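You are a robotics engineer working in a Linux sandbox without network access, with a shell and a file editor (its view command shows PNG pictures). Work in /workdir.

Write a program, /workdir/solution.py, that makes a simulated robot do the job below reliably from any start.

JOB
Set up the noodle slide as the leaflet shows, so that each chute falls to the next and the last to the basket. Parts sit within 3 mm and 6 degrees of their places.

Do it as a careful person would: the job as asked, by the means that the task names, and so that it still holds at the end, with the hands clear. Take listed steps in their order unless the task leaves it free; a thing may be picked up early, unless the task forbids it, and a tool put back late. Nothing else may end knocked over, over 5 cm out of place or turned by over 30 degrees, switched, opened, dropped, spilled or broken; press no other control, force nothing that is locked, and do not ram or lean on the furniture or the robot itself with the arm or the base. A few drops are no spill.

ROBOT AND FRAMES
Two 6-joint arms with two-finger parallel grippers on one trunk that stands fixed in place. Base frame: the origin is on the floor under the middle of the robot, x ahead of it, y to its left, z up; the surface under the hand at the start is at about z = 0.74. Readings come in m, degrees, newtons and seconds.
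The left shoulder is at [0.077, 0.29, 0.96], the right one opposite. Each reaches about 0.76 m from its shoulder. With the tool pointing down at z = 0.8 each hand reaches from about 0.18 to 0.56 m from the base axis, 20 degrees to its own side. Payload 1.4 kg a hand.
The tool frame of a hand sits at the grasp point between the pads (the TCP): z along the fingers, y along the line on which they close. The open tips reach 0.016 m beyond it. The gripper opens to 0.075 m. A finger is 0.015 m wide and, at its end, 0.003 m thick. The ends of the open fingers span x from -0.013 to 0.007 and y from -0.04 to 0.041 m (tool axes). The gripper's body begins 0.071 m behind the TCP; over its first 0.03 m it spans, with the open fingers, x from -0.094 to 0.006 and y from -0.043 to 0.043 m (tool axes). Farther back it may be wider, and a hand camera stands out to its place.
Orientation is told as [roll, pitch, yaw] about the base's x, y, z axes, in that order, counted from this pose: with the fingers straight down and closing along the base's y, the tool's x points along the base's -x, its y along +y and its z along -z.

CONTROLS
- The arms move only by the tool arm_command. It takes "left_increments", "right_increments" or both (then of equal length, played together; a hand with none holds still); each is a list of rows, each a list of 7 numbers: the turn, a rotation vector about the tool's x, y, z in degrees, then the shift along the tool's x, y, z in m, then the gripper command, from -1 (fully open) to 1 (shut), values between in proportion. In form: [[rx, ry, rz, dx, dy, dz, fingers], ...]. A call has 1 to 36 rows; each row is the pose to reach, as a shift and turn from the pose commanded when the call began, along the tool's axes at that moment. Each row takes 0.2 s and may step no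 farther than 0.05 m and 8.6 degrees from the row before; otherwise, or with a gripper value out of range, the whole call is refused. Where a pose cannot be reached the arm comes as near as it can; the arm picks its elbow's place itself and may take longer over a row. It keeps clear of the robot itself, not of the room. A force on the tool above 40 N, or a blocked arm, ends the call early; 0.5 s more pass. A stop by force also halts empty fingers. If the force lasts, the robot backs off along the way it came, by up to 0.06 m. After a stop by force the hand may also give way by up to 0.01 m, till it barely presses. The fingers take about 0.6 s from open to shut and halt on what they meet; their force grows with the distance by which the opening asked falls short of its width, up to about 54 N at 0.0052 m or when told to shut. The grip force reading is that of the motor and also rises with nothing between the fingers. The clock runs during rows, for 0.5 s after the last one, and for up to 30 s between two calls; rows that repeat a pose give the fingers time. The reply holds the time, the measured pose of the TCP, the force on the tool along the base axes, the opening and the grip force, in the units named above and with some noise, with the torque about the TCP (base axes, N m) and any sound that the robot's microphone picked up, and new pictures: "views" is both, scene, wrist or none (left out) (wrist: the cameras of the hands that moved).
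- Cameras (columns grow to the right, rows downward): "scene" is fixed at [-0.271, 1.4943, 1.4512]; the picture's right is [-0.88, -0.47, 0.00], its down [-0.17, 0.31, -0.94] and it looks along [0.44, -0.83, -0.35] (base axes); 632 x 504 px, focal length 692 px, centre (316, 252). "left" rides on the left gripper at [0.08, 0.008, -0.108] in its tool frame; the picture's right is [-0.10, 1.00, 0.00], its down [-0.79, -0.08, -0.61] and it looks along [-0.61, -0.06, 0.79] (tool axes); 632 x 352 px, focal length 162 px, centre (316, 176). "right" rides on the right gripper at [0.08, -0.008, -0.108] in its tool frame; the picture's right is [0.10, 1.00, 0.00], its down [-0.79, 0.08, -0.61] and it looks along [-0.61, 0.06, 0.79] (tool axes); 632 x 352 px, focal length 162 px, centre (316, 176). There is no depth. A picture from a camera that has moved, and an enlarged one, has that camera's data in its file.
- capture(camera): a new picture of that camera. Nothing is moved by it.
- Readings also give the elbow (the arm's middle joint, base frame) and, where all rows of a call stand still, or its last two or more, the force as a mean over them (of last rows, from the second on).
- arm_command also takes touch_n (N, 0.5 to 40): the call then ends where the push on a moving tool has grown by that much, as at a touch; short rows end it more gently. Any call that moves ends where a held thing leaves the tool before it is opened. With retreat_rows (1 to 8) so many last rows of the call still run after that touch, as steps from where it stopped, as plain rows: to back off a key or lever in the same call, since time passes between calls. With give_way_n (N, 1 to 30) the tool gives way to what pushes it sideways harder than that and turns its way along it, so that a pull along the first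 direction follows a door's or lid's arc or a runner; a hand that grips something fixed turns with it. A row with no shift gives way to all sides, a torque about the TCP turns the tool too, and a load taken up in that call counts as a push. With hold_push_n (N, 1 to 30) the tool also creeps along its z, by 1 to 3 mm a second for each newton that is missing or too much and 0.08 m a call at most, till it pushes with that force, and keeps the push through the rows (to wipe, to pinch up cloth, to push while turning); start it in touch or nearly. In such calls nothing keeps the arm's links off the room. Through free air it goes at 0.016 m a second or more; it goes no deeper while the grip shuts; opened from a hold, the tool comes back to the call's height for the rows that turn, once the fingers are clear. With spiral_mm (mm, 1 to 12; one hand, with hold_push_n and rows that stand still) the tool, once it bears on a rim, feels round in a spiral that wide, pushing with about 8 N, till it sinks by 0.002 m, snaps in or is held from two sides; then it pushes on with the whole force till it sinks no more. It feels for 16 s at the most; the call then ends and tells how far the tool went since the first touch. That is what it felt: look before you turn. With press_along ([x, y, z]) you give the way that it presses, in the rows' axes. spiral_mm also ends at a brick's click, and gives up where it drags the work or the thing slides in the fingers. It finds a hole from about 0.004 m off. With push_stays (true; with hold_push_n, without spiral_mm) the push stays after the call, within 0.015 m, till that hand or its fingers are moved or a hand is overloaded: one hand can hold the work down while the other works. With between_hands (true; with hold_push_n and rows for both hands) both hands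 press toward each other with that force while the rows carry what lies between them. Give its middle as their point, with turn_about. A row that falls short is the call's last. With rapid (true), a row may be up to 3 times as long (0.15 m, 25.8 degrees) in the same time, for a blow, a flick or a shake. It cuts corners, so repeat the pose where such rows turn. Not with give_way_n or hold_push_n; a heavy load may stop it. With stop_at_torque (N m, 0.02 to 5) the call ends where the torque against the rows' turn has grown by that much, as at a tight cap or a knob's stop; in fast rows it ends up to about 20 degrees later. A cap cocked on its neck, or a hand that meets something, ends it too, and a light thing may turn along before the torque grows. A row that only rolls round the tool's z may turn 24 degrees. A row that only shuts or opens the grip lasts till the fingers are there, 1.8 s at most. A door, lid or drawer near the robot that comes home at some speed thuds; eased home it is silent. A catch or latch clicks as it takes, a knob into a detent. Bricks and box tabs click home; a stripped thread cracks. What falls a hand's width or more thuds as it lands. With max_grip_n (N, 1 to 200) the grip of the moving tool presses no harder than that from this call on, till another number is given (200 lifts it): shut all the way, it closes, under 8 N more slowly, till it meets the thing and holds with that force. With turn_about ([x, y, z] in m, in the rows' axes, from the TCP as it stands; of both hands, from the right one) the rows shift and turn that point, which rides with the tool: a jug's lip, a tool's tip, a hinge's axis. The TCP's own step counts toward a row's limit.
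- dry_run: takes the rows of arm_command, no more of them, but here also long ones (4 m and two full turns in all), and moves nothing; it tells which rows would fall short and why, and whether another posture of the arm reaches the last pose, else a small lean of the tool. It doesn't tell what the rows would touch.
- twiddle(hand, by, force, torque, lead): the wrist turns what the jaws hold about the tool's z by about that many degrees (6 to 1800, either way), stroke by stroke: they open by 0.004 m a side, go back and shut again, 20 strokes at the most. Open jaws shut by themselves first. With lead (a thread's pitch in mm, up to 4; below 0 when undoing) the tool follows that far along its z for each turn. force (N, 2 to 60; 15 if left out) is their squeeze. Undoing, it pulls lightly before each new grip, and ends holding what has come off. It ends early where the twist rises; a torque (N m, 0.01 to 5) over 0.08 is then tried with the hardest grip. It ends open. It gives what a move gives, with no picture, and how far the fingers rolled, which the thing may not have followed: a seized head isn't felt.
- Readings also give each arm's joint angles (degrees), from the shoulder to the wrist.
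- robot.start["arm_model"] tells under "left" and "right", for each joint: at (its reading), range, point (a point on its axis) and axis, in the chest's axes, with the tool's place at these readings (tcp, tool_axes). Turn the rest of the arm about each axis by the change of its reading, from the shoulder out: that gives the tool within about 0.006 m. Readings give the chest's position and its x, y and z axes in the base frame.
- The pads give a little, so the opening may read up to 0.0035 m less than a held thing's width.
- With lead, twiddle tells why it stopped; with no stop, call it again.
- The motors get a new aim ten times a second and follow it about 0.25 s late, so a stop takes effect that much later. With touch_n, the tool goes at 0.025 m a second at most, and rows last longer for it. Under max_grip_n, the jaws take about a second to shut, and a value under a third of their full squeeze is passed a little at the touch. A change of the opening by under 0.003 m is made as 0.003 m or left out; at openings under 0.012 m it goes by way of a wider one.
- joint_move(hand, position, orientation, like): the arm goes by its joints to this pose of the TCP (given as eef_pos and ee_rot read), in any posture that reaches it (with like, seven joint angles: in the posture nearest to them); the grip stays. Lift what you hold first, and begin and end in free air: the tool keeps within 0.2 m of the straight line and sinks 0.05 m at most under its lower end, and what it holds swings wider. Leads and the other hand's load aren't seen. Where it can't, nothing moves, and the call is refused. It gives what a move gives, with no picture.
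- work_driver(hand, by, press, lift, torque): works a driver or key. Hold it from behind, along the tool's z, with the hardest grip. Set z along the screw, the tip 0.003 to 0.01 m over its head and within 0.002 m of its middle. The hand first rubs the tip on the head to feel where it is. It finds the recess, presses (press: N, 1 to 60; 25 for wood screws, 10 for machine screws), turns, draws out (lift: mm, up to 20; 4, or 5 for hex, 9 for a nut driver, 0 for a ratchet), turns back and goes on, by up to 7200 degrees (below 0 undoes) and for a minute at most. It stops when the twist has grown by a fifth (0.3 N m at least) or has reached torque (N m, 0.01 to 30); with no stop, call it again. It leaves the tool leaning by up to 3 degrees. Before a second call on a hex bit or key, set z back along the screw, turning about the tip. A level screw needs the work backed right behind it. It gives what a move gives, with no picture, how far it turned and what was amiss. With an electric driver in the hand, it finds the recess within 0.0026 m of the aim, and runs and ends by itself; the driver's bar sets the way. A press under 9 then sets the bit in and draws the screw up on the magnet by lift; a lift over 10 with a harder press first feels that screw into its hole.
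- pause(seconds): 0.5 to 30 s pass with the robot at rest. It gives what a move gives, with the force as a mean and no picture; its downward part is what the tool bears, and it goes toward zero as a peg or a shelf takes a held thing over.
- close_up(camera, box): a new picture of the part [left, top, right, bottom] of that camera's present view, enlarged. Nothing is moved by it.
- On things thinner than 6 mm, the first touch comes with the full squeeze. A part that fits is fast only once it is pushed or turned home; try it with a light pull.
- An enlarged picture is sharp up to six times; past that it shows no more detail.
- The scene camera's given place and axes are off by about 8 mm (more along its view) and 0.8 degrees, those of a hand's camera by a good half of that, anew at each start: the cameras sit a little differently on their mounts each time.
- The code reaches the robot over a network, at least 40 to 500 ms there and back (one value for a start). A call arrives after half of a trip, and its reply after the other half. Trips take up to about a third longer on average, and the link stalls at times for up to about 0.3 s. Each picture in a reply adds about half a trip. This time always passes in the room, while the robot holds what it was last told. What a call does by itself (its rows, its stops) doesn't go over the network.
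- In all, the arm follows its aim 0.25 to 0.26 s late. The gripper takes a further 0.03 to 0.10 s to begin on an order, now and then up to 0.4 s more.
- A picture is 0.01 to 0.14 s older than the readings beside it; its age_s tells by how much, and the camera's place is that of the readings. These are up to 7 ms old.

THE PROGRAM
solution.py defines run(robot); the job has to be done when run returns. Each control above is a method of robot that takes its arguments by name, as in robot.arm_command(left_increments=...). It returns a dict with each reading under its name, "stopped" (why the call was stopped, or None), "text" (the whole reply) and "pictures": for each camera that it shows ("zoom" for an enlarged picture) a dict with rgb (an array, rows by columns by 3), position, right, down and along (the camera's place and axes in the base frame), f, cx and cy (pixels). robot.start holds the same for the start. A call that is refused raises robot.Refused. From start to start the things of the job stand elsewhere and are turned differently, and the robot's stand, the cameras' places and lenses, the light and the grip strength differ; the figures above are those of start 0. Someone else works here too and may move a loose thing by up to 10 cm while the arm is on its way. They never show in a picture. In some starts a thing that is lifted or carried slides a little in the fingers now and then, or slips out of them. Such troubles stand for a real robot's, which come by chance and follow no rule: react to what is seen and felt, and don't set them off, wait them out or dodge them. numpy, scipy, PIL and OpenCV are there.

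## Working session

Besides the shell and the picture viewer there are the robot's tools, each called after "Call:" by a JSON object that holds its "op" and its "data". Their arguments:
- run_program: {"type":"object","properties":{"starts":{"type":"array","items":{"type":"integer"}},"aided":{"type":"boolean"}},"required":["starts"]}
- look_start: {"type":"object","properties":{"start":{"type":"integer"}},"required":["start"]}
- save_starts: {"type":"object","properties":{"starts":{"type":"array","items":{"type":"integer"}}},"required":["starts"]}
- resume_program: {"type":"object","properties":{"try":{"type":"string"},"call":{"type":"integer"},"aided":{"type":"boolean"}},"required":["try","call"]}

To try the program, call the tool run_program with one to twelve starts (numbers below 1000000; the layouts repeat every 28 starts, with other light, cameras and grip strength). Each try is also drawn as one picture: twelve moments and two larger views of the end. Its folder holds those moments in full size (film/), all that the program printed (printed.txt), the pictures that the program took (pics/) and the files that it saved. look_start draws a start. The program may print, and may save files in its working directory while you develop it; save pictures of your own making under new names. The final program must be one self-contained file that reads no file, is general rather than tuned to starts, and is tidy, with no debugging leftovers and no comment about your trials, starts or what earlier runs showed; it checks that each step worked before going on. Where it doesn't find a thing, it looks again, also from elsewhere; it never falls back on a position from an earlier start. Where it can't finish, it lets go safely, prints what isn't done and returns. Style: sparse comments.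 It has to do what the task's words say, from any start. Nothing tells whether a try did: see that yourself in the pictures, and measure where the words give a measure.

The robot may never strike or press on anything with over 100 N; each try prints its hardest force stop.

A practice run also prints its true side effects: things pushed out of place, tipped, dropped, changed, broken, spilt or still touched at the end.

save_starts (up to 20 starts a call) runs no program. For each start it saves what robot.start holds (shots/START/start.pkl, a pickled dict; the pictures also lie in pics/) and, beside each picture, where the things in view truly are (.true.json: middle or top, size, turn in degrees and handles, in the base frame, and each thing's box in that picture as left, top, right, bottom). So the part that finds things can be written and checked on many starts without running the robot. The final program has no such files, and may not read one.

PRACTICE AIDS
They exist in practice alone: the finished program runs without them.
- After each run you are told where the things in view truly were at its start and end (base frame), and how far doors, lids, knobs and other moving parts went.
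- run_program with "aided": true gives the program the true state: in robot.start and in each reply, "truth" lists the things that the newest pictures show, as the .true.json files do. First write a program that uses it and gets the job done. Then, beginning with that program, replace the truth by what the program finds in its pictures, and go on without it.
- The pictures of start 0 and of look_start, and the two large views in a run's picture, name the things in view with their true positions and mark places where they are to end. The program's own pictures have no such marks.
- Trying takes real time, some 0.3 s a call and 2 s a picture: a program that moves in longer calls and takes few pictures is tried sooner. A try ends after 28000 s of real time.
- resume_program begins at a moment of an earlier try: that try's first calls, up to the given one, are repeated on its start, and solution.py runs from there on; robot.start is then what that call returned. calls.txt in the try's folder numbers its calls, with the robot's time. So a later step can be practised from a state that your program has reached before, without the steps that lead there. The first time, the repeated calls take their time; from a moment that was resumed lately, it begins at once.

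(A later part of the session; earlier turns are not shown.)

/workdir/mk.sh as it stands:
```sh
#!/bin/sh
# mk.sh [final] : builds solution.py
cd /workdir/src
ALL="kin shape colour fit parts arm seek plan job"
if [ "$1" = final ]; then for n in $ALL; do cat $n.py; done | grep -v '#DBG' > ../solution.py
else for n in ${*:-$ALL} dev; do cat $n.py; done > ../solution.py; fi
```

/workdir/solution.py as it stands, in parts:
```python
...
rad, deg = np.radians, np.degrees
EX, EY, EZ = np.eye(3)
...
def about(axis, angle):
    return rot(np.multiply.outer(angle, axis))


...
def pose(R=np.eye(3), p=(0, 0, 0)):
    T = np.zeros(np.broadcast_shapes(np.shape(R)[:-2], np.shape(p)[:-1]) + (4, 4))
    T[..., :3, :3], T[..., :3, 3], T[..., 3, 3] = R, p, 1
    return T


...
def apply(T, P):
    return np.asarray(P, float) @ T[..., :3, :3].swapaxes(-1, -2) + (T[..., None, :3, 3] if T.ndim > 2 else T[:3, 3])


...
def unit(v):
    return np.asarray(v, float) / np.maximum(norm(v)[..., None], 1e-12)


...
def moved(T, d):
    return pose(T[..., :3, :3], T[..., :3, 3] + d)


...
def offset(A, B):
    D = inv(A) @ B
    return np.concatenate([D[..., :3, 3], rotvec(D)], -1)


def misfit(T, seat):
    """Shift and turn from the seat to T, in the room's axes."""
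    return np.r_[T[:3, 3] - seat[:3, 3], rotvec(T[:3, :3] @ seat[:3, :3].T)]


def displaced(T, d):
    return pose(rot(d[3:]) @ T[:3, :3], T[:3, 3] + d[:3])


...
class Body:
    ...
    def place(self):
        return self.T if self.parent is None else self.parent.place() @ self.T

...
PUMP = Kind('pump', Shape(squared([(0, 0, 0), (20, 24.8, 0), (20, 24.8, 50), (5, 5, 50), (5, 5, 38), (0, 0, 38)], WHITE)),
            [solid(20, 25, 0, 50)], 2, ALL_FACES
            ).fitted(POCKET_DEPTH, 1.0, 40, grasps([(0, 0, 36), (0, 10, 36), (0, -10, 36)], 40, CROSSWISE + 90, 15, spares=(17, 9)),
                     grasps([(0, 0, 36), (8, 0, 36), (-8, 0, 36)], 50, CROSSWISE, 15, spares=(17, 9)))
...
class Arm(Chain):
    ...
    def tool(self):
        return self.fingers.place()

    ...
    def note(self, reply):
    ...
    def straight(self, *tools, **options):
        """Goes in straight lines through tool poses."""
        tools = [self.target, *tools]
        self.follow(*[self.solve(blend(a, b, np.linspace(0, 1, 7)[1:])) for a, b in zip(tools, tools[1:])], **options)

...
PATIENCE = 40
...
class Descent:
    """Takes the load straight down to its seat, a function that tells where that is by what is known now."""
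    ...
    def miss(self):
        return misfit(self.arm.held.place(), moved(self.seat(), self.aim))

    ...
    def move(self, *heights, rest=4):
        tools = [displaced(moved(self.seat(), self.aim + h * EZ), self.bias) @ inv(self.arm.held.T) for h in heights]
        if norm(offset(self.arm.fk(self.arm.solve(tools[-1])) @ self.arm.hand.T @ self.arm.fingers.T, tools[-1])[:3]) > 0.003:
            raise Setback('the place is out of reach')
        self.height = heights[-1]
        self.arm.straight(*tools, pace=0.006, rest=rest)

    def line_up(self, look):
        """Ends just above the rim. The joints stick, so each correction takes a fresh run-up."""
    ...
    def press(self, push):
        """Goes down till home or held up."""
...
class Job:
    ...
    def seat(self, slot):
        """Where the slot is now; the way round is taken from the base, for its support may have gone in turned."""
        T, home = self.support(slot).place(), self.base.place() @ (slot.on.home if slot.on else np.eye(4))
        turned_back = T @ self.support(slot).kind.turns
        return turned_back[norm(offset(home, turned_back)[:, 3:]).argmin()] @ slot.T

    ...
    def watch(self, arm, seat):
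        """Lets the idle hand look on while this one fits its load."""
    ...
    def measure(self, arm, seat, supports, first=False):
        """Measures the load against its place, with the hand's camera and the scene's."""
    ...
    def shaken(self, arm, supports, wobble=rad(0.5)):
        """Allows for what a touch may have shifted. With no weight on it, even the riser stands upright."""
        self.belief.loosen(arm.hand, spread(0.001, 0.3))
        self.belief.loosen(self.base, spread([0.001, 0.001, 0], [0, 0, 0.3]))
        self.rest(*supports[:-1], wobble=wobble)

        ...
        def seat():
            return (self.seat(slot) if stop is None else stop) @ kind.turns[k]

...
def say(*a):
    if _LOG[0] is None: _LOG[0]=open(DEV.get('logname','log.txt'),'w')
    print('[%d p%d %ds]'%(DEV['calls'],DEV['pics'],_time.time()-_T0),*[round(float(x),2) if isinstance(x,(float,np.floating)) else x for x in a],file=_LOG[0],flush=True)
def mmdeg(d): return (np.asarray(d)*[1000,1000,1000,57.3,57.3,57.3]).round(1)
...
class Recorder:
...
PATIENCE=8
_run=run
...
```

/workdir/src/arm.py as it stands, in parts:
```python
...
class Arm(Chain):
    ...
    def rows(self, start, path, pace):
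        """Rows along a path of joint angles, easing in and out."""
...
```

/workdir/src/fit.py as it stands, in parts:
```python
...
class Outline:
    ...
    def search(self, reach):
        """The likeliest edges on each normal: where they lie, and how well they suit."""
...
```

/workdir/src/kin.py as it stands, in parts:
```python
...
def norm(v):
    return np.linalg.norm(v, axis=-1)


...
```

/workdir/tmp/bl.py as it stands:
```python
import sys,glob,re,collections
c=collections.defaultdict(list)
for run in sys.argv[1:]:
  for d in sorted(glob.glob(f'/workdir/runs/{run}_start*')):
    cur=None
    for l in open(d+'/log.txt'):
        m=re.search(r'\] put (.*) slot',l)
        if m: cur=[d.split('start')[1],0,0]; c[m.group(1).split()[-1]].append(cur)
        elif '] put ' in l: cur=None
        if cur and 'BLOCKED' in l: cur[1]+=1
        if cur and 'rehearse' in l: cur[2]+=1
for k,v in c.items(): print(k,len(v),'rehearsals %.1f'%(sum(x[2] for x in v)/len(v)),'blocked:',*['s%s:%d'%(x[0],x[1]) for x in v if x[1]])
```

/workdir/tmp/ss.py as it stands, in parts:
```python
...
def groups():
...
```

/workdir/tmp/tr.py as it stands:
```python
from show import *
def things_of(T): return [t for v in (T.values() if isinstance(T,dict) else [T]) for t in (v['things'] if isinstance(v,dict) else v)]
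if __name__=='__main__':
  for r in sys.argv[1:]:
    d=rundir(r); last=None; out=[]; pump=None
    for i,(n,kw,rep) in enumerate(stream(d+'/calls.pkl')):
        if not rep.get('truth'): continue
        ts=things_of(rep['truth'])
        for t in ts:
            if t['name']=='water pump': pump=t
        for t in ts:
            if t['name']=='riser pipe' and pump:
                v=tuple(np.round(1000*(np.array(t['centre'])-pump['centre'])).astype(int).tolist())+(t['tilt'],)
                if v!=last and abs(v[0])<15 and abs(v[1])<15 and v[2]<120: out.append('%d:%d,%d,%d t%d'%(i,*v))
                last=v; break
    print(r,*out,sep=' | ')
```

```bash
cd /workdir; ./sm 027; cd tmp; python3 bl.py 027 | cut -c1-200; cd ..; for s in 2 6 8 10 12 7; do echo "== $s"; N=8 W=170 ./lg 027:$s 0 9999 "let go|riser leans"; done
```

```text
== 10 [919 p409 1777s] 704 spout is not seen clearly;734 no spout within reach;764 no spout within reach;794 no spout within reach;824 no spout within reach;854 no spout within reach;884 no spout within reach;914 no spout within reach;
== 12 [873 p372 1286s] 555 chute is not seen clearly;
== 2 [953 p377 1481s] 
== 6 [1126 p410 1738s] 193 pump does not go in;327 pump does not go in;
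== 7 [1038 p413 1637s] 61 pump is not seen clearly;207 pump does not go in;
== 8 [942 p377 1481s] 687 place is out of reach;
pump 9 rehearsals 32.9 blocked: s2:1 s6:6 s6:6 s7:6 s7:2
basket 6 rehearsals 6.8 blocked:
cup 12 rehearsals 5.8 blocked: s8:1
dish 6 rehearsals 7.7 blocked:
post 36 rehearsals 5.1 blocked: s2:1 s2:1
chute 19 rehearsals 6.2 blocked: s7:1 s8:1 s8:2
riser 6 rehearsals 6.0 blocked: s2:1
spout 5 rehearsals 12.8 blocked: s12:1 s6:1 s8:2
== 2
852 let go 0.8 0.67 [10. -3.3 -0.2 0.6 5.8 1.7] ERR(-5 -0 1 y-0 t0/3)
865 let go 0.85 0.7 [10. -2.7 0. 0.8 6. 0.5] ERR(-5 1 1 y-0 t0/3)
881 let go 0.75 0.63 [9.9 -5. -0.2 3. 5.6 2.2] ERR(-5 1 1 y-0 t0/3)
894 let go 0.75 0.62 [4.7 -2.3 0.1 -0.1 4.5 1.4] ERR(-2 -0 1 y1 t0/1)
906 let go 0.76 0.65 [9.8 -0.9 0.1 0.6 5.9 0.6] ERR(-5 -0 1 y1 t0/3)
917 let go 0.78 0.66 [9.6 -2.5 0.1 1.6 5.8 0.7] ERR(-5 1 1 y1 t0/3)
929 let go 0.73 0.64 [9.8 -4.7 -0.2 1.7 5.5 2.7] ERR(-5 1 1 y-0 t0/3)
934 riser leans [0. -0. 0. -0.9 -2.9 0.5]
== 6
1073 let go 0.84 0.68 [9.4 -1.2 0.2 -0.7 5.6 -0.1] ERR(-0 -4 1 y0 t0/3)
1089 let go 0.75 0.62 [3.3 -0.5 0.3 -1. 4.2 -0.5] ERR(1 -0 1 y0 t0/1)
1102 let go 0.8 0.64 [1.1 -0.8 1.1 -1.5 3.7 -0.5] ERR(1 1 1 y0 t0/1)
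1107 riser leans [0. 0. -0. -0.2 -0.4 0.4]
1126 riser leans [-0. 0.3 0.8 -0.4 -0.6 0.8]
== 8
902 let go 0.81 0.67 [10. -0.7 -0.1 -0.1 5.9 -1.7] ERR(1 -5 1 y2 t0/3)
918 let go 0.76 0.66 [1.8 -0.5 -0.3 -0.1 3.3 -1.9] ERR(1 -1 1 y2 t0/0)
923 riser leans [-0. 0. 0. -0. -0.3 0.3]
942 riser leans [0.3 0.2 0.7 -0.2 -0.7 0.9]
== 10
== 12
849 let go 0.85 0.69 [0.1 0.5 0.2 1.5 3.1 -0.7] ERR(-1 -0 0 y0 t0/0)
854 riser leans [-0. 0. -0. 0.2 0.2 -1.7]
873 riser leans [0.1 0.3 0.5 -0.4 -0.5 -2.3]
== 7
1002 let go 0.89 0.74 [9.7 -0.7 -0.4 -0.4 6. 0.1] ERR(-5 -0 1 y0 t0/3)
1014 let go 0.88 0.74 [1.5 -2.4 -0.5 -0.7 3.4 1.] ERR(0 -0 1 y0 t0/0)
1019 riser leans [0. -0. -0. -0.3 -0.6 0.4]
1038 riser leans [0.2 -0.1 0.5 -0.2 -0.7 0.6]
```

```bash
cd /workdir && N=60 W=150 ./lg 027:6 56 125 "PICK|close|gripped|put|lookouts|measured|in hand|step|pressed|BLOCKED"
```

```text
59 PICK 0 pump right 0.18 (540 -330 745 y26 t0) lean 14.87 40.0 False
61 close 0.99 227 [-0.8 -1.2 0.8 -0.8 0.4 -0.2] (540 -331 746 y26 t1) ERR(0 -0 1 y0 t1/0)
65 gripped 0.93 [0.8 1.3 -1.2 -0.5 0.4 0.] [0.2 0.2 0.3 0.2 0.2 0.3]
66 put pump slot 0.43
67 lookouts 100 [1. 1.] (np.float64(4.6), np.float64(1.0), np.float64(1.5), array([-146., 253., 130.]))
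73 in hand [0.79 0.74 0.74] 3 0.95 [0. -0.2 -0. 0.2 -0.1 0.3]
73 measured 0.91/720 0.99/1632 [0.1 0.1 0.1 0.1 0.1 0.1] ERR(0 0 0 y-0 t1/1)
79 in hand [0.8 0.75 0.75] 3 0.98 [0.2 -0. -0.3 -0.1 0.3 0.1]
79 measured 0.90/596 0.99/921 [0.1 0.1 0.1 0.1 0.1 0.1] ERR(0 0 0 y-1 t1/0)
84 step 14.5 [0.1 -0.4 16.2 -0. 0.1 0.1] [2.3 1.3 4.5]
85 step 11.5 [0.1 0.4 15.4 0.2 0.2 0.2] [1.7 -0.2 9.1]
86 step 8.5 [0.1 1.3 14.3 0.4 0.2 0.2] [1.9 0. 12.5]
87 in hand [0.79 0.74 0.74] 3 0.95 [0.1 -0.1 -0.1 0.2 0. 0.4]
87 pressed [-0. 1.3 14.6 0.4 0.1 0.2] 14.8
87 BLOCKED [0.21 -0.34] [0. 0.]
102 in hand [0.8 0.75 0.74] 3 0.97 [0.1 -0.1 -0.1 0. 0. 0.1]
102 measured 0.93/610 0.98/921 [0.1 0.1 0.1 0.1 0.1 0.1] ERR(0 0 0 y-0 t0/1)
104 step 14.5 [1. 0. 16.7 0. -0.3 -0.2] [-1.8 -0.2 -0.1]
105 step 11.5 [0.8 0.6 15.6 0.1 -0.5 -0.1] [4.4 0.2 7.3]
106 step 8.5 [0.7 -0.1 14.8 0.1 -0.5 -0.2] [3.2 0.2 9.8]
107 in hand [0.8 0.74 0.74] 3 0.96 [0.1 -0.1 -0.1 0.1 0.1 0.3]
107 pressed [0.9 0. 14.8 0.1 -0.6 -0.3] 15.08
107 BLOCKED [-0.07 0.03] [0. 0.]
114 in hand [0.8 0.75 0.75] 3 0.98 [0. -0.1 -0.1 0.1 0. 0.2]
114 measured 0.93/617 0.99/938 [0.1 0.1 0.1 0.1 0.1 0.1] ERR(0 0 1 y-0 t0/1)
116 step 14.5 [-0.4 -0.3 16. 0. -0.2 -0.2] [-4.8 -0.9 2.1]
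117 step 11.5 [-0.2 0.3 15.1 0. -0.2 -0.1] [-0.8 -0.2 5.4]
118 step 8.5 [-0.2 -0.2 14.6 0. -0.2 -0.2] [-3.9 -0.8 8.6]
119 in hand [0.78 0.73 0.73] 3 0.97 [0.1 -0. -0.1 0.1 0.2 0.1]
119 pressed [-0.1 -0.2 14.6 -0. -0.2 -0.2] 14.7
119 BLOCKED [-0.08 0.79] [0. 0.]
```

```bash
cd /workdir && for s in 6 7; do echo == $s; N=90 W=110 ./lg 027:$s 120 420 "PICK|put|pressed|BLOCKED|SETBACK|seated" | awk '/basket/{exit} {print}'; done; cat tmp/en.py | cut -c1-200
```

```text
== 6
143 pressed [0.1 -0.8 15.9 -0.1 -0.2 -0.] 16.06
143 BLOCKED [-0.96 -0.69] [0. 0.]
173 pressed [0. 0.2 15.7 0. -0. -0.2] 15.69
173 BLOCKED [0.84 -0.17] [0. 0.]
192 pressed [-0.5 -0.1 15. -0.1 0.2 -0.1] 15.04
192 BLOCKED [-1.92 0.59] [0. 0.]
193 SETBACK the pump does not go in
194 put pump slot 0.48
216 pressed [-0. -0.7 16.3 -0. -0.2 0.] 16.4
216 BLOCKED [0.03 -0.29] [0. 0.]
234 pressed [0.5 -0.3 14.8 0.1 -0.2 -0.] 14.86
234 BLOCKED [0.61 1.2] [0. 0.]
262 pressed [-1.3 0. 14.4 -0.1 0.1 -0.] 14.51
262 BLOCKED [-0.76 0.15] [0. 0.]
286 pressed [1. -0.4 15.1 -0.2 -0. 0.1] 15.14
286 BLOCKED [1.43 -0.11] [0. 0.]
308 pressed [0.1 -0.3 15.7 0.1 -0.1 -0.1] 15.77
308 BLOCKED [-0.4 -1.77] [0. 0.]
326 pressed [1.5 0.6 14.9 0.1 -0.2 -0.2] 15.05
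326 BLOCKED [-1.45 1.86] [0. 0.]
327 SETBACK the pump does not go in
328 put pump slot 0.47
361 pressed [0.1 0. 0.1 -0.2 -0.1 0.1] 0.2
364 pressed [1.4 -0.1 0.4 -0.5 -0.4 0.1] 0.67
369 seated? pump [-0.2 1. 0.2 0.9 -0.4 0.1] 0.99 413 ERR(-1 -0 0 y-1 t1/0)
== 7
124 pressed [-3.3 1.8 11.6 0.8 12.9 1.3] 17.2
124 BLOCKED [-0.53 -0.2] [-13.99 0.53]
146 pressed [-0.1 -1.5 13. -0.4 -0.1 0.1] 13.15
146 BLOCKED [1.18 -0.24] [0. 0.]
159 pressed [-0.5 -0.1 12.9 -0.1 0.1 0.1] 13.02
159 BLOCKED [0.4 1.08] [0. 0.]
182 pressed [-0.1 -0.3 15.3 -0.2 0.1 0.] 15.36
182 BLOCKED [-0. -1.64] [0. 0.]
193 pressed [-0.4 0.7 15. -0.1 0.2 -0.1] 15.04
193 BLOCKED [1.22 1.16] [0. 0.]
206 pressed [0.5 0.1 15.2 -0.2 -0.2 0.1] 15.36
206 BLOCKED [1.06 -0.71] [0. 0.]
207 SETBACK the pump does not go in
208 put pump (504 -262 746 y89 t1) 0.49
221 PICK 0 pump right 0.16 (504 -263 746 y-90 t0) lean 7.63 40.0 False
228 put pump slot 0.38
257 pressed [-0.1 -4.1 11. -13.1 1.1 -0.5] 16.73
257 BLOCKED [0.2 0.02] [-1.21 -14.38]
273 pressed [-1.8 -0.5 15.1 0.3 0.6 -0.3] 15.36
273 BLOCKED [-0.38 1.28] [0. 0.]
296 pressed [-2.5 1. -0.2 0.7 0.6 0.1] 0.22
299 pressed [-0.4 -0.3 0.6 -0.6 -0. -0.3] 0.79
304 seated? pump [-1. -0.4 0.3 0.7 0.4 -0.] 0.96 453 ERR(-0 1 0 y-1 t1/0)
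# en.py KIND RUN.. : true offset (part - support) vs estimate at the last row before each press
from tr import *
import re
NM={'post':'post piece','cup':'dipping cup','dish':'spring onion dish','pump':'water pump','basket':'noodle basket','chute':'bamboo chute','riser':'riser pipe'}
kind=sys.argv[1]
for run in sys.argv[2:]:
  for d in sorted(glob.glob('/workdir/runs/'+(run.replace(':','_start') if ':' in run else run+'_start*'))):
    calls=stream(d+'/calls.pkl'); cur=None; last=None; out=[]; rows=[]
    for l in open(d+'/log.txt'):
        n=int(l[1:].split()[0]) if l[0]=='[' else 0
        m=re.search(r'\] put (.*) slot',l)
        if m: cur=m.group(1); out.append(cur.split()[0][:3]+':') if cur.split()[-1]==kind else 0
        elif '] put ' in l: cur=None
        if not cur or cur.split()[-1]!=kind: continue
        m=re.search(r'(rehearse|creep|step) \S+ \[(.*?)\]',l)
        if m:
            v=np.array(m.group(2).split(),float)
            if m.group(1)!='step': rows=[]
            rows.append((n,v))
        if 'pressed' in l or ('BLOCKED' in l or 'stock' in l) and rows:
            if not rows: continue
            ok='BLOCKED' not in l and ('stock' in l or float(re.search(r'\[(.*?)\]',l.split('pressed')[1]).group(1).split()[2])<8)
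            n,v=[r for r in rows if r[1][2]>11.35][-1] if any(r[1][2]>11.35 for r in rows) else rows[0]
            n,v=rows[0]
            ts=things_of(calls[n][2]['truth']); H=[np.array(calls[n][2][s+'_eef_pos']) for s in('left','right')]
            p=min([t for t in ts if t['name']==NM[kind]],key=lambda t:min(norm(h-t['centre']) for h in H)); c=np.array(p['centre'])
            S=[t for t in ts if t['name']==('water pump' if kind=='riser' else 'post piece') and t is not p and norm((c-t['centre'])[:2])<0.02]
            if S:
                s=max(S,key=lambda t:t['centre'][2]); o=np.round(1000*(c-s['centre'])).astype(int)
                out.append('%s(%d,%d t%d/%d y%d|%.1f,%.1f)'%('OK' if ok else 'x',o[0],o[1],p['tilt'],s['tilt'],wrap(p['yaw']-s['yaw'],90),v[0],v[1]))
            rows=[]
    print(d.split('/')[-1],*out)
```

```bash
cd /workdir/tmp && python3 show.py 027:6 77 78 362 363
```

```text
(no output)
```

View /workdir/tmp/a.png

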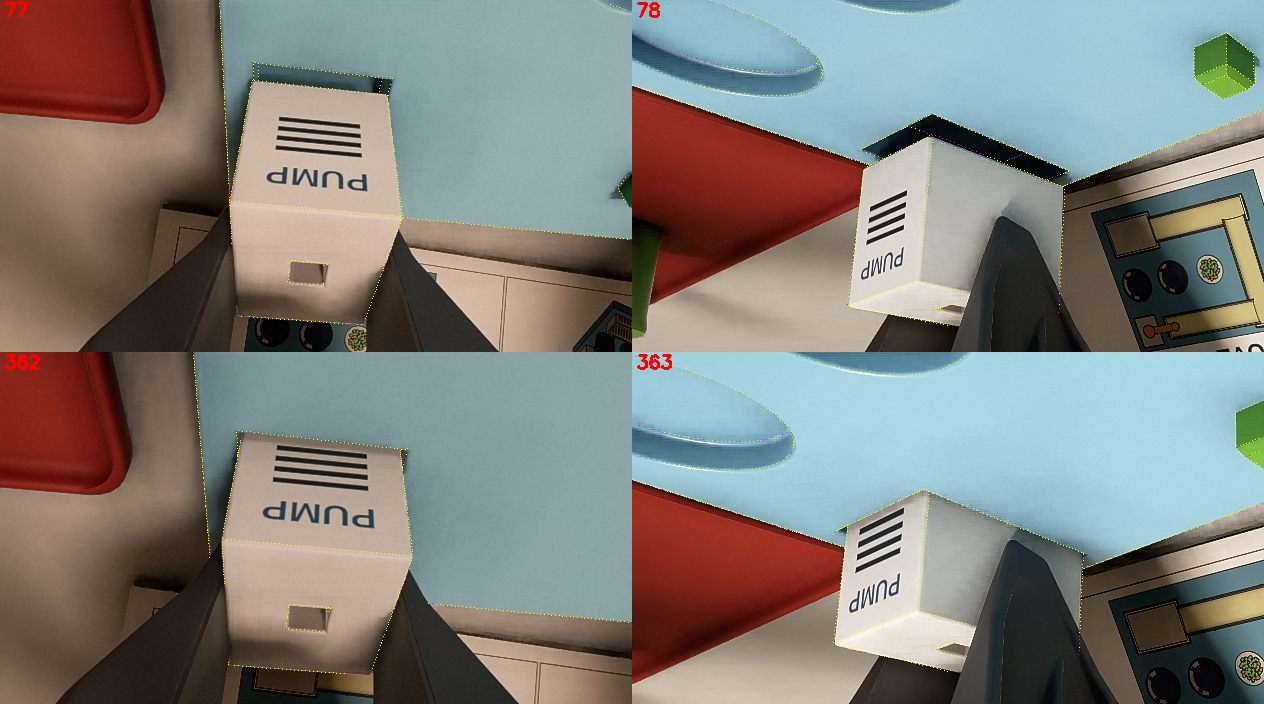

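```bash
cd /workdir/tmp && cat > pw.py <<'E'
import re,sys,glob,numpy as np
ERR=np.stack(np.meshgrid(*[np.linspace(-3,3,13)]*2,indexing='ij'),-1).reshape(-1,2)
ramp=lambda x,a,b:np.clip((x-a)/(b-a),0,1); nrm=lambda v:np.linalg.norm(v,axis=-1)
chance=lambda d:ramp(nrm(d+ERR),1.4,0.3)
for d in sorted(glob.glob('/workdir/runs/%s_start*'%sys.argv[1])):
    out=[]; on=False; rows=[]
    for l in open(d+'/log.txt'):
        m=re.search(r'\] scene .* y(-?\d+) ',l)
        if m: a=np.radians(int(m.group(1))); R=np.array([[np.cos(a),np.sin(a)],[-np.sin(a),np.cos(a)]])
        if '] put ' in l: on='put pump slot' in l; aim=np.zeros(2); odds=np.exp(-.5*(nrm(ERR)/1.2)**2); rows=[]; out.append('/') if on else 0
        if not on: continue
        m=re.search(r'(rehearse|creep|step) \S+ \[(.*?)\]',l)
        if m: rows.append(np.array(m.group(2).split(),float))
        if 'pressed' in l and rows:
            z=float(l.split()[-1]); k=max(i for i,r in enumerate(rows) if r[2]>=15.9); v=rows[k]; w=rows[min(k+1,len(rows)-1)]
            out.append('%s(%.1f %.1f y%.1f z%.0f>%.1f %.1f)'%('OK' if z<12 else 'x',*(R@(v[:2]+aim)),v[5],v[2],*(R@(w[:2]+aim)))); rows=[]
        m=re.search(r'BLOCKED \[(.*?)\] \[(.*?)\]',l)
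        if m:
            e,r=(np.array(x.split(),float) for x in m.groups()); odds*=1-.95*chance(e)
            if nrm(r)>2: odds*=0.05+ramp((e+ERR)@(r/nrm(r)),0,1); out.append('raised%s'%(R@r).round())
            aim=ERR[(chance(ERR[:,None])@odds).argmax()]
    print(d.split('_')[-1],*out)
E
python3 pw.py 027
```

```text
start10 / OK(-0.0 -0.5 y0.1 z16>0.0 0.5)
start12 / OK(-0.2 0.3 y0.1 z18>0.1 -0.1)
start2 / x(0.0 -0.6 y-0.3 z17>0.5 -1.3) OK(-0.4 1.0 y0.1 z18>-0.7 0.8)
start6 / x(0.4 0.1 y0.1 z16>-0.4 0.1) x(-0.5 0.5 y-0.2 z17>-1.1 0.3) x(-0.7 -0.9 y-0.2 z16>-1.3 -0.7) x(0.1 -1.7 y0.1 z16>1.2 -1.5) x(-0.4 1.3 y-0.1 z16>0.1 1.3) x(-0.6 -1.9 y-0.0 z17>-0.9 -2.2) / x(0.7 -0.1 y0.1 z16>0.7 -0.1) x(-1.3 -0.4 y0.0 z16>-0.7 -0.4) x(-0.1 -0.8 y-0.0 z19>-0.3 -2.0) x(-0.3 1.5 y0.3 z16>1.0 1.8) x(1.6 -0.3 y-0.0 z16>1.9 -0.3) x(-2.3 -0.5 y-0.1 z16>-1.6 -0.0) / OK(0.5 0.7 y0.1 z16>0.2 0.7)
start7 / x(0.9 0.3 y0.2 z17>0.0 -0.1) raised[14.  0.] x(-0.7 0.2 y0.0 z17>-1.5 0.9) x(0.1 -1.8 y0.4 z16>-0.3 -1.3) x(-0.2 2.4 y0.0 z16>-0.2 2.4) x(-1.2 -1.0 y-0.1 z16>-0.6 -1.3) x(-1.2 1.2 y0.0 z17>-1.4 1.0) / x(-0.0 0.3 y-0.1 z16>-0.1 -0.4) raised[ 0. 14.] x(0.8 -1.2 y-0.3 z16>1.3 -2.5) OK(-0.7 -0.8 y0.1 z17>0.8 -2.4)
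start8 / OK(-0.1 -0.0 y-0.0 z18>0.2 0.5)
```

```bash
cd /workdir && cat > src/xp.py <<'E'

class Stop(BaseException): pass
def _insert(self, arm, seat, supports):
    part=arm.held; kind=part.kind; rng=np.random.default_rng(1)
    self.watch(arm, seat()); self.measure(arm, seat(), supports, first=True)
    bias=np.zeros(6)
    for trial in range(18):
        err=np.r_[rng.uniform(-0.0018,0.0018,2),0,0,0,rad(rng.uniform(-0.7,0.7))]; how='ABC'[trial%3]
        wrong=lambda: displaced(seat(),err)
        b0=self.base.place(); g0=part.T
        if how=='A':
            d=Descent(arm,wrong,kind.entry,0.003); d.bias=bias.copy(); d.line_up(None); bias=d.bias.copy(); d.press(0.003); n=-1
            if d.miss()[2]>kind.entry-0.005:
                for n,a in enumerate(rad([0,180,90,270,45,225,135,315])):
                    d.aim=0.0035*np.array([math.cos(a),math.sin(a),0]); d.move(d.height,rest=1)
                    say('  sweep',mmdeg(d.miss()+np.r_[d.aim,0,0,0]),arm.force)
                    if d.miss()[2]<kind.entry-0.004: break
                d.aim=d.aim*0.3
                d.slack=0.01; d.press(0.004)
        else:
            S=seat(); signs=np.sign((arm.tool[:3,2]-0.01*arm.tool[:3,1])@S[:3,:2])*-1; c=unit(S[:3,:2]@signs); corner=np.r_[signs*kind.shape.high[:2],0]
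            tilt=rad(8 if how=='B' else 5)
            def leaning(angle,along):
                W=wrong(); p=apply(W,corner); R=about(np.cross(EZ,c),angle)
                return moved(pose(R,p-R@p)@W,along*c)
            state=[tilt,-0.0025]
            d=Descent(arm,lambda:leaning(*state),kind.entry,0.003); d.bias=bias.copy()
            lift=lambda: 0
            d.line_up(None); bias=d.bias.copy()
            d.move(d.height-0.007,rest=2); say('  down',mmdeg(d.miss()),arm.force)
            state[1]=0.0045; d.move(d.height-0.002,rest=2); say('  over',mmdeg(d.miss()),arm.force)
            state[:]=0,0.003; d.move(d.height-0.002,rest=2); say('  level',mmdeg(d.miss()),arm.force)
            state[:]=0,0; d.slack=0.01; d.press(0.004); n=0
        z=d.miss()[2]
        self.shaken(arm,supports); self.measure(arm,seat(),supports)
        say('TRIAL',how,mmdeg(err)[[0,1,5]],'n',n,'z',1000*z,'end',mmdeg(misfit(part.place(),seat())),'base',mmdeg(offset(b0,self.base.place()))[[0,1,5]],'grip',mmdeg(offset(g0,part.T))[3:])
        arm.straight(moved(arm.tool,0.03*EZ),pace=0.005)
        self.shaken(arm,supports); self.measure(arm,seat(),supports)
    raise Stop
Job.insert=_insert
PUMP.force=200
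def run(robot):
    try: _run(Recorder(robot))
    except Stop: pass
    except BaseException:
        import traceback; say(traceback.format_exc()); raise
E
./mk.sh && cat src/xp.py >> solution.py
```

```text
(no output)
```

Call:
{"op": "run_program", "data": {"starts": [6,7], "aided": true}}

```text
start 6: the program ran to its end; ended at 677 s after 385 calls; force stops 0; side effects: slide pump is still touched; picture: runs/028_start6/film.png
truly, at the start (base frame, m): noodle slide base middle [0.491, -0.07, 0.757], turned -91.0 degrees; post piece middle [0.389, -0.28, 0.776], turned -90.0 degrees; bamboo chute middle [0.39, 0.203, 0.77], turned -88.0 degrees; post piece middle [0.466, -0.34, 0.776], turned 26.0 degrees; post piece middle [0.389, -0.34, 0.776], turned -90.0 degrees; bamboo chute middle [0.464, 0.205, 0.77], turned -88.0 degrees; post piece middle [0.455, -0.448, 0.776], turned -77.0 degrees; post piece middle [0.389, -0.4, 0.776], turned -90.0 degrees; post piece middle [0.537, -0.399, 0.776], turned 115.0 degrees; bamboo chute middle [0.649, 0.291, 0.766], turned -159.0 degrees; dipping cup middle [0.395, -0.47, 0.77], turned -90.0 degrees; dipping cup middle [0.457, -0.532, 0.77], turned -90.0 degrees; noodle basket middle [0.474, 0.373, 0.764], turned -88.0 degrees; spring onion dish middle [0.389, 0.37, 0.757], turned -88.0 degrees; water pump middle [0.548, -0.331, 0.77], turned -155.0 degrees; riser pipe middle [0.542, -0.475, 0.848], turned -90.0 degrees
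truly, at the end (base frame, m): noodle slide base middle [0.493, -0.07, 0.757], turned -91.0 degrees; post piece middle [0.389, -0.28, 0.776], turned -90.0 degrees; bamboo chute middle [0.39, 0.203, 0.77], turned -88.0 degrees; post piece middle [0.466, -0.34, 0.776], turned 26.0 degrees; post piece middle [0.389, -0.34, 0.776], turned -90.0 degrees; bamboo chute middle [0.464, 0.205, 0.77], turned -88.0 degrees; post piece middle [0.455, -0.448, 0.776], turned -77.0 degrees; post piece middle [0.389, -0.4, 0.776], turned -90.0 degrees; post piece middle [0.537, -0.399, 0.776], turned 115.0 degrees; bamboo chute middle [0.649, 0.291, 0.766], turned -159.0 degrees; dipping cup middle [0.395, -0.47, 0.77], turned -90.0 degrees; dipping cup middle [0.457, -0.532, 0.77], turned -90.0 degrees; noodle basket middle [0.474, 0.373, 0.764], turned -88.0 degrees; spring onion dish middle [0.389, 0.37, 0.757], turned -88.0 degrees; water pump middle [0.585, -0.193, 0.805], turned -89.0 degrees; riser pipe middle [0.542, -0.475, 0.848], turned -90.0 degrees

start 7: the program ran to its end; ended at 2046 s after 1093 calls; force stops 3, the hardest at 46 N; side effects: slide pump is still touched; picture: runs/028_start7/film.png
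truly, at the start (base frame, m): noodle slide base middle [0.433, -0.079, 0.757], turned 176.0 degrees; post piece middle [0.384, -0.272, 0.776], turned -92.0 degrees; bamboo chute middle [0.393, 0.206, 0.77], turned -90.0 degrees; post piece middle [0.597, -0.262, 0.771], turned 77.0 degrees; post piece middle [0.382, -0.332, 0.776], turned -92.0 degrees; bamboo chute middle [0.467, 0.206, 0.77], turned -90.0 degrees; post piece middle [0.446, -0.334, 0.776], turned -92.0 degrees; post piece middle [0.38, -0.392, 0.776], turned -92.0 degrees; post piece middle [0.476, -0.454, 0.776], turned 16.0 degrees; bamboo chute middle [0.651, 0.288, 0.765], turned 72.0 degrees; dipping cup middle [0.384, -0.462, 0.77], turned -92.0 degrees; dipping cup middle [0.475, -0.522, 0.77], turned -20.0 degrees; noodle basket middle [0.482, 0.373, 0.764], turned -90.0 degrees; spring onion dish middle [0.397, 0.373, 0.757], turned -90.0 degrees; water pump middle [0.528, -0.287, 0.77], turned -92.0 degrees; riser pipe middle [0.531, -0.472, 0.848], turned -92.0 degrees
truly, at the end (base frame, m): noodle slide base middle [0.438, -0.077, 0.757], turned 176.0 degrees; post piece middle [0.389, -0.271, 0.776], turned -93.0 degrees; bamboo chute middle [0.393, 0.206, 0.77], turned -90.0 degrees; post piece middle [0.597, -0.262, 0.771], turned 77.0 degrees; post piece middle [0.387, -0.332, 0.776], turned -93.0 degrees; bamboo chute middle [0.467, 0.206, 0.77], turned -90.0 degrees; post piece middle [0.45, -0.334, 0.776], turned -93.0 degrees; post piece middle [0.383, -0.391, 0.776], turned -93.0 degrees; post piece middle [0.479, -0.454, 0.776], turned 16.0 degrees; bamboo chute middle [0.651, 0.288, 0.765], turned 72.0 degrees; dipping cup middle [0.386, -0.461, 0.77], turned -93.0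 degrees; dipping cup middle [0.477, -0.522, 0.77], turned -21.0 degrees; noodle basket middle [0.482, 0.373, 0.764], turned -90.0 degrees; spring onion dish middle [0.397, 0.373, 0.757], turned -90.0 degrees; water pump middle [0.313, -0.154, 0.797], turned -3.0 degrees; riser pipe middle [0.533, -0.473, 0.848], turned -93.0 degrees
```

```bash
cd /workdir; ./sm 028; N=20 W=160 ./lg 028:6 0 9999 "TRIAL"; echo; N=36 W=160 ./lg 028:7 0 9999 "TRIAL|SETBACK|NOTE|put "
```

```text
== 6 [385 p143 453s] 
== 7 [1093 p352 1347s] 102 stopped in row 3 (right hand): the force on th;271 LAG [-9.4  7.   2.3 -1.9 -4.5  2. ];271 arm fell short;272 LAG [14.7 -4.3 -0.3  1.5  4.7 -1.3];272 arm fell short;520 stopped in row 5 (right hand): the force on th;738 stopped in row 3 (right hand): the force on th;
87 TRIAL A [0. 1.6 -0.5] n -1 z -1.11 end [0. 0.5 0.3 -0.2 -0.4 -0.5] base [-0.2 0.5 -0.] grip [-0.1 0.4 0.1]
102 TRIAL B [1.6 -0.7 -0.1] n 0 z 11.46 end [6.1 -0.6 15.8 -0.5 -1.8 -0.4] base [-0. 0.4 -0.] grip [-0.1 0. -0.]
121 TRIAL C [1.2 -0.3 0.1] n 0 z 11.51 end [1.5 -2.7 16.2 -2.1 0.3 -0.2] base [0.2 0.5 -0.] grip [1.3 0.1 0.2]
140 TRIAL A [-1.7 0.9 0.1] n -1 z -0.01 end [0.2 0.4 0.5 -0.1 -0.5 0.] base [-0.3 0. -0.] grip [-0.1 0.3 -0.1]
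155 TRIAL B [-0.6 1. -0.3] n 0 z 12.9 end [7.2 2.3 16.4 0.8 -1.9 -0.2] base [-0.1 -0. 0.] grip [-0.1 0. 0.1]
171 TRIAL C [-0.2 -1.3 -0.1] n 0 z 12.95 end [7.6 -0.3 16. -0.1 -2.1 -0.] base [-0.3 -0. -0.] grip [-0.1 0.1 -0.]
187 TRIAL A [-1.1 -0.9 0.4] n 1 z 6.23 end [0.2 -0.4 6.8 0.6 1.9 0.5] base [-0.1 -0.1 -0.1] grip [2.7 0.1 0.1]
205 TRIAL B [-0.8 -0.1 0.7] n 0 z 13.0 end [10.6 0.2 15.5 -0.2 -3.9 0.3] base [-0.3 0. 0.] grip [-1.5 0.1 -0.]
221 TRIAL C [1.7 0.8 0.1] n 0 z 12.05 end [8.5 0.6 16.2 -0.4 -1.5 -0.4] base [-0.5 0. -0.] grip [-0.1 0.1 0.]
243 TRIAL A [-0.8 -1.2 0.7] n 7 z 14.32 end [7.1 -1.2 16.8 0.3 -0.5 0.9] base [-0.3 0. -0.] grip [0.7 0.1 0.1]
258 TRIAL B [0.1 -1.4 0.2] n 0 z 12.99 end [9.1 -0.4 16. -0.2 -2.1 0.1] base [-0.5 0. -0.] grip [-0.4 0.2 -0.]
273 TRIAL C [1. 0.4 0.6] n 0 z 12.56 end [9.8 0.4 16.2 -0.4 -1.7 0.4] base [-0.4 -0. -0.] grip [0.2 0.1 0.1]
296 TRIAL A [-1.7 0.1 -0.1] n 7 z 13.81 end [1.5 -1.1 16.5 -0.7 -0.5 -0.4] base [-0.3 0. 0.] grip [0.3 0.2 0.]
313 TRIAL B [-1.6 0.5 0.5] n 0 z 13.67 end [5.2 -1.3 16.5 -1.7 -2.2 0.9] base [-0.5 -0. -0.] grip [-0.4 0.1 -0.1]
328 TRIAL C [0.3 -0.9 0.5] n 0 z 13.09 end [7.7 -2.2 16.7 -0.8 -0.8 0.6] base [-0.5 0.1 -0.] grip [0.3 -0.1 0.2]
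351 TRIAL A [0. 0. 0.4] n 7 z 14.65 end [9.3 0. 16.4 0. -0.6 -0.1] base [-0.5 0. -0.] grip [1.5 0. -0.]
365 TRIAL B [-1.3 1.2 0.3] n 0 z 13.61 end [11.4 0.5 16. -0.7 -2.8 0.3] base [-0.5 0.1 -0.] grip [-0.1 0.1 0.2]
381 TRIAL C [1. -1.1 0.4] n 0 z 13.5 end [12.1 -0.7 16.7 -0.5 -0.3 0.9] base [-0.5 0.1 -0.] grip [2.6 -0.1 0.1]

66 put pump slot 0.27
88 TRIAL A [0. 1.6 -0.5] n 1 z 0.17 end [-0.1 0.2 0.5 -0.7 -0.1 -0.7] base [-0.2 0.8 -0.1] grip [0.5 -0.1 -0.3]
102 NOTE stopped in row 3 (right hand): the force on the tool passed its limit at 44 N (the readings are from after the stop); the commanded pose is now the mea
102 SETBACK stopped in row 3 (right hand): the force on the tool passed its limit at 44 N (the readings are from after the stop); the commanded pose is now the 
103 put pump slot 0.28
133 TRIAL A [0. 1.6 -0.5] n 7 z -0.57 end [0.5 -3.9 8.5 -19. 1.5 -0.5] base [-0.4 1. -0.] grip [21.4 -0.3 0.2]
150 TRIAL B [1.6 -0.7 -0.1] n 0 z 0.45 end [1. -1.1 4. -8.1 0.3 -0.6] base [-0.7 -0.2 0.2] grip [10.9 0.4 -0.4]
167 TRIAL C [1.2 -0.3 0.1] n 0 z 0.13 end [0.7 0.2 0.2 -0.7 -0.1 -0.4] base [-0.2 -0.6 0.] grip [2.6 -0.2 -0.3]
189 TRIAL A [-1.7 0.9 0.1] n 7 z 13.71 end [-1.6 0.9 16. -0.8 1.6 -0.8] base [0. -1. -0.1] grip [4. -0.6 -0.1]
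204 TRIAL B [-0.6 1. -0.3] n 0 z 14.58 end [0.1 13. 16.5 -0.2 0. 0.3] base [-0.4 -0.5 -0.] grip [6.5 0. -0.4]
218 TRIAL C [-0.2 -1.3 -0.1] n 0 z 15.15 end [-1.4 5.6 16.6 -0.2 0.5 0.6] base [-0.3 -0.3 -0.1] grip [5.2 -0. 0.]
244 TRIAL A [-1.1 -0.9 0.4] n 7 z 0.93 end [0.3 4.9 -3.2 8.1 0.1 0.1] base [-0.3 -0.4 -0.] grip [-5. -0.7 -0.2]
260 TRIAL B [-0.8 -0.1 0.7] n 0 z 13.95 end [0.6 10.7 14.8 6.3 -0.5 2.4] base [-0.2 -0.5 0.] grip [0.3 0. 0.6]
271 SETBACK the arm fell short
272 SETBACK the arm fell short
273 put pump (290 -235 765 y0 t90) 0.53
295 put pump slot 0.45
325 TRIAL A [0. 1.6 -0.5] n 7 z 15.14 end [1.1 9.9 15.7 2. -0.1 0.6] base [-0.3 0.3 -0.] grip [2.1 -0.5 0.1]
345 TRIAL B [1.6 -0.7 -0.1] n 0 z 0.33 end [0.9 0.6 0.4 -0.8 0.2 -0.2] base [-0.5 -0.4 0.] grip [3.6 -0.1 -0.1]
360 TRIAL C [1.2 -0.3 0.1] n 0 z 14.69 end [1. 9.2 15. 4.5 -0.2 0.8] base [-0.4 -0.8 0.] grip [0.1 -0.1 -0.1]
386 TRIAL A [-1.7 0.9 0.1] n 7 z 0.32 end [0.4 0.6 0.4 -0.8 0.1 -0.2] base [-0.4 -0.2 0.1] grip [2.9 -0.1 0.1]
401 TRIAL B [-0.6 1. -0.3] n 0 z 14.53 end [1. 12.5 15.3 5.5 -0.3 0.9] base [-0. 0. 0.] grip [0.2 0.1 0.2]
419 TRIAL C [-0.2 -1.3 -0.1] n 0 z 0.63 end [0.2 0.7 0.3 -0.8 0.1 -0.6] base [-0.5 -0.6 -0.1] grip [4.4 -0.2 -0.8]
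440 TRIAL A [-1.1 -0.9 0.4] n -1 z 0.82 end [0.7 -0.2 0.9 0.4 -0.3 0.6] base [-0.4 -0.1 0.] grip [0.6 -0. 0.1]
454 TRIAL B [-0.8 -0.1 0.7] n 0 z 17.84 end [-2.9 10.4 18.7 5. 0.9 1.4] base [0.1 0.2 0.] grip [0.9 -0.1 0.1]
469 TRIAL C [1.7 0.8 0.1] n 0 z 14.77 end [1. 9. 14.9 4.8 -0.2 1.3] base [-0.5 -0.3 -0.] grip [0.2 0.1 0.3]
493 TRIAL A [-0.8 -1.2 0.7] n 4 z -0.07 end [0.8 -0.3 2.2 0.1 0.7 -0.2] base [-0.7 0.1 0.] grip [0.5 -0.1 -0.3]
507 TRIAL B [0.1 -1.4 0.2] n 0 z 17.54 end [-1.5 8. 18.5 4.6 1. 0.6] base [-0.1 -0.1 -0.] grip [1.5 -0.2 0.]
520 NOTE stopped in row 5 (right hand): the force on the tool passed its limit at 43 N (the readings are from after the stop); the commanded pose is now the mea
520 SETBACK stopped in row 5 (right hand): the force on the tool passed its limit at 43 N (the readings are from after the stop); the commanded pose is now the 
521 put pump (291 -232 765 y-1 t90) 0.39
542 put pump slot 0.44
572 TRIAL A [0. 1.6 -0.5] n 7 z 15.21 end [1.2 9.9 15.6 2.3 0.1 0.7] base [-0.3 0.3 -0.] grip [2.1 -0.4 -0.1]
591 TRIAL B [1.6 -0.7 -0.1] n 0 z 1.09 end [0.7 0.4 0.5 -0.7 0.5 0.2] base [-0.4 -0.2 0.] grip [2.9 -0.2 -0.]
605 TRIAL C [1.2 -0.3 0.1] n 0 z 15.41 end [-0.8 8.2 16.7 0.2 0.9 0.6] base [-0.1 -0. -0.] grip [5.4 -0.4 -0.1]
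626 TRIAL A [-1.7 0.9 0.1] n 7 z 16.21 end [0.5 5.4 15.5 2.9 -0.7 1.1] base [-0. -0.1 0.] grip [0.2 -0.1 0.1]
```

```bash
cd /workdir && N=30 W=120 ./lg 028:6 88 102 "rehearse|creep|down|over|level|step"; echo; N=30 W=120 ./lg 028:6 330 351 "creep|sweep|step" ; echo; N=12 W=120 ./lg 028:7 92 102 "rehearse|creep|down|over|level|step"
```

```text
92 rehearse 26.0 [0.1 3.2 28. 0.9 0.2 0.4] False [-3. -0.9 0.8]
93 rehearse 20.5 [-0.6 0.3 20.2 -0.1 0. 0.1] True [0.2 0.1 0.1]
94 creep 17.5 [-0.4 0.4 17.8 -0.1 0.1 0.2] [0.3 -0.1 0.3]
95 down [-0.7 0.6 11.3 -0.1 0.2 0.2] [-0.8 -0.5 3.7]
96 over [3.9 -3.4 10.7 -1.2 -0.7 0.3] [2.4 0.8 5.5]
97 level [5.6 -2.4 13.4 -1. -1.3 -0.2] [-7.5 -0.9 9.3]
98 step 3.5 [3.7 -0.8 12.4 -0.7 -1.2 -0.1] [-7.8 -1.8 12.9]
99 step 0.5 [3.8 -0.7 11.5 -0.5 -1.2 -0.2] [-1.2 -0.4 19.2]

336 creep 17.5 [0.3 -0.6 17.4 -0.3 -0.1 -0.3] [-2.2 -0.3 0.5]
337 step 14.5 [-0.1 -0.6 16. -0.3 -0.1 -0.3] [1.4 1.1 3.8]
338 step 11.5 [-0.1 -1.4 15.3 -0.3 -0.1 -0.3] [0. -0.1 8.7]
339 sweep [3.3 -0.7 14.9 -0.3 -0.3 -0.3] [-6.9 -2. 6.9]
340 sweep [3.7 0.7 15.9 -0. -1.3 -0.2] [4.3 0.8 8.7]
341 sweep [4. 1.8 15.7 -0.2 -1.1 -0.1] [-6.7 -2.9 4.]
342 sweep [5. -2.1 15.6 0.1 -1.2 -0.5] [1.1 1.3 8.4]
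343 sweep [6.4 1.7 15.6 -0. -1.1 -0.2] [-6.6 -3.5 5.]
344 sweep [6.5 -0.1 16.3 0.2 -2. -0.4] [3.7 1.1 7.7]
345 sweep [5.9 3. 15.7 -0. -1.9 -0.1] [-0.8 -0.9 3.7]
346 sweep [8.6 -0.3 15.7 0.2 -1.6 -0.4] [-6.2 -0.6 5.2]
347 step 8.5 [7.8 1.3 15.1 0.2 -1.8 -0.4] [1.3 0.1 12.]
348 step 5.5 [8.1 1.1 14.6 0.2 -1.8 -0.4] [-1. 0.9 14.1]

93 rehearse 26.0 [-1.2 -1.4 24.8 -0. 0.4 -0.2] False [0.1 0. 1.2]
94 rehearse 20.5 [-0.8 1.8 20.9 0.2 0. 0.3] False [0.2 0.6 1.5]
95 rehearse 20.5 [0.3 0.9 20.7 0.2 0. 0.2] True [-0.2 0. 0.3]
96 creep 17.5 [-0.3 1.1 17.9 0.1 0. 0.2] [-0.6 0. 1.4]
97 down [-0.9 0.3 11.9 0. 0. 0.3] [-3.6 -0.4 11.]
98 over [4.5 4.3 11.8 0.6 -1.1 0.2] [-1.9 1.4 15.8]
99 level [3. 3.8 13.4 0.8 -0.7 0.2] [-3.2 -1.7 24.9]
100 step 3.5 [-0.3 1.1 11.4 0. 0. 0.2] [-6.1 -2.6 32.2]
101 step 0.5 [-1.9 -1. 10. -0.5 0.3 -0.] [-5.6 -2.7 37.4]
```

```bash
cd /workdir && cat > src/xp.py <<'E'

class Stop(BaseException): pass
def _insert(self, arm, seat, supports):
    part=arm.held; kind=part.kind; rng=np.random.default_rng(1)
    self.watch(arm, seat()); self.measure(arm, seat(), supports, first=True)
    bias=np.zeros(6)
    for trial in range(12):
        a=rng.uniform(0,7); err=np.r_[0.0017*np.array([np.cos(a),np.sin(a)]),0,0,0,rad(rng.uniform(-0.7,0.7))]; push,size=[(8,4),(4,4),(12,3)][trial%3]
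        wrong=lambda: displaced(seat(),err)
        b0=self.base.place(); g0=part.T
        d=Descent(arm,wrong,kind.entry,0.003); d.bias=bias.copy(); d.line_up(None); bias=d.bias.copy()
        t0=arm.robot.pause(seconds=0.5)['time_s']
        r=arm.robot.arm_command(**{arm.side+'_increments':[[0,0,0,0,0,0,1]]*4},hold_push_n=push,spiral_mm=size,press_along=(-arm.aim[2,:3]).tolist())
        arm.note(r); z=d.miss()[2]; say('  after',mmdeg(d.miss()),arm.force,r['time_s']-t0)
        say('TEXT',[l for l in r['text'].split('\n') if not l.startswith(('left_','right_','time','chest'))][:2])
        aim=arm.aim; arm.aim=arm.reading
        self.shaken(arm,supports); self.measure(arm,seat(),supports)
        say('TRIAL',push,mmdeg(err)[[0,1,5]],'z',1000*z,'end',mmdeg(misfit(part.place(),seat())),'base',mmdeg(offset(b0,self.base.place()))[[0,1,5]],'grip',mmdeg(offset(g0,part.T))[3:])
        arm.straight(moved(arm.tool,0.03*EZ),pace=0.005); say('  lag',mmdeg(offset(arm.aim,arm.reading)))
        self.shaken(arm,supports); self.measure(arm,seat(),supports)
    raise Stop
Job.insert=_insert
PUMP.force=200; PATIENCE=2
def run(robot):
    try: _run(Recorder(robot))
    except Stop: pass
    except BaseException:
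        import traceback; say(traceback.format_exc()); raise
E
./mk.sh && cat src/xp.py >> solution.py
```

```text
(no output)
```

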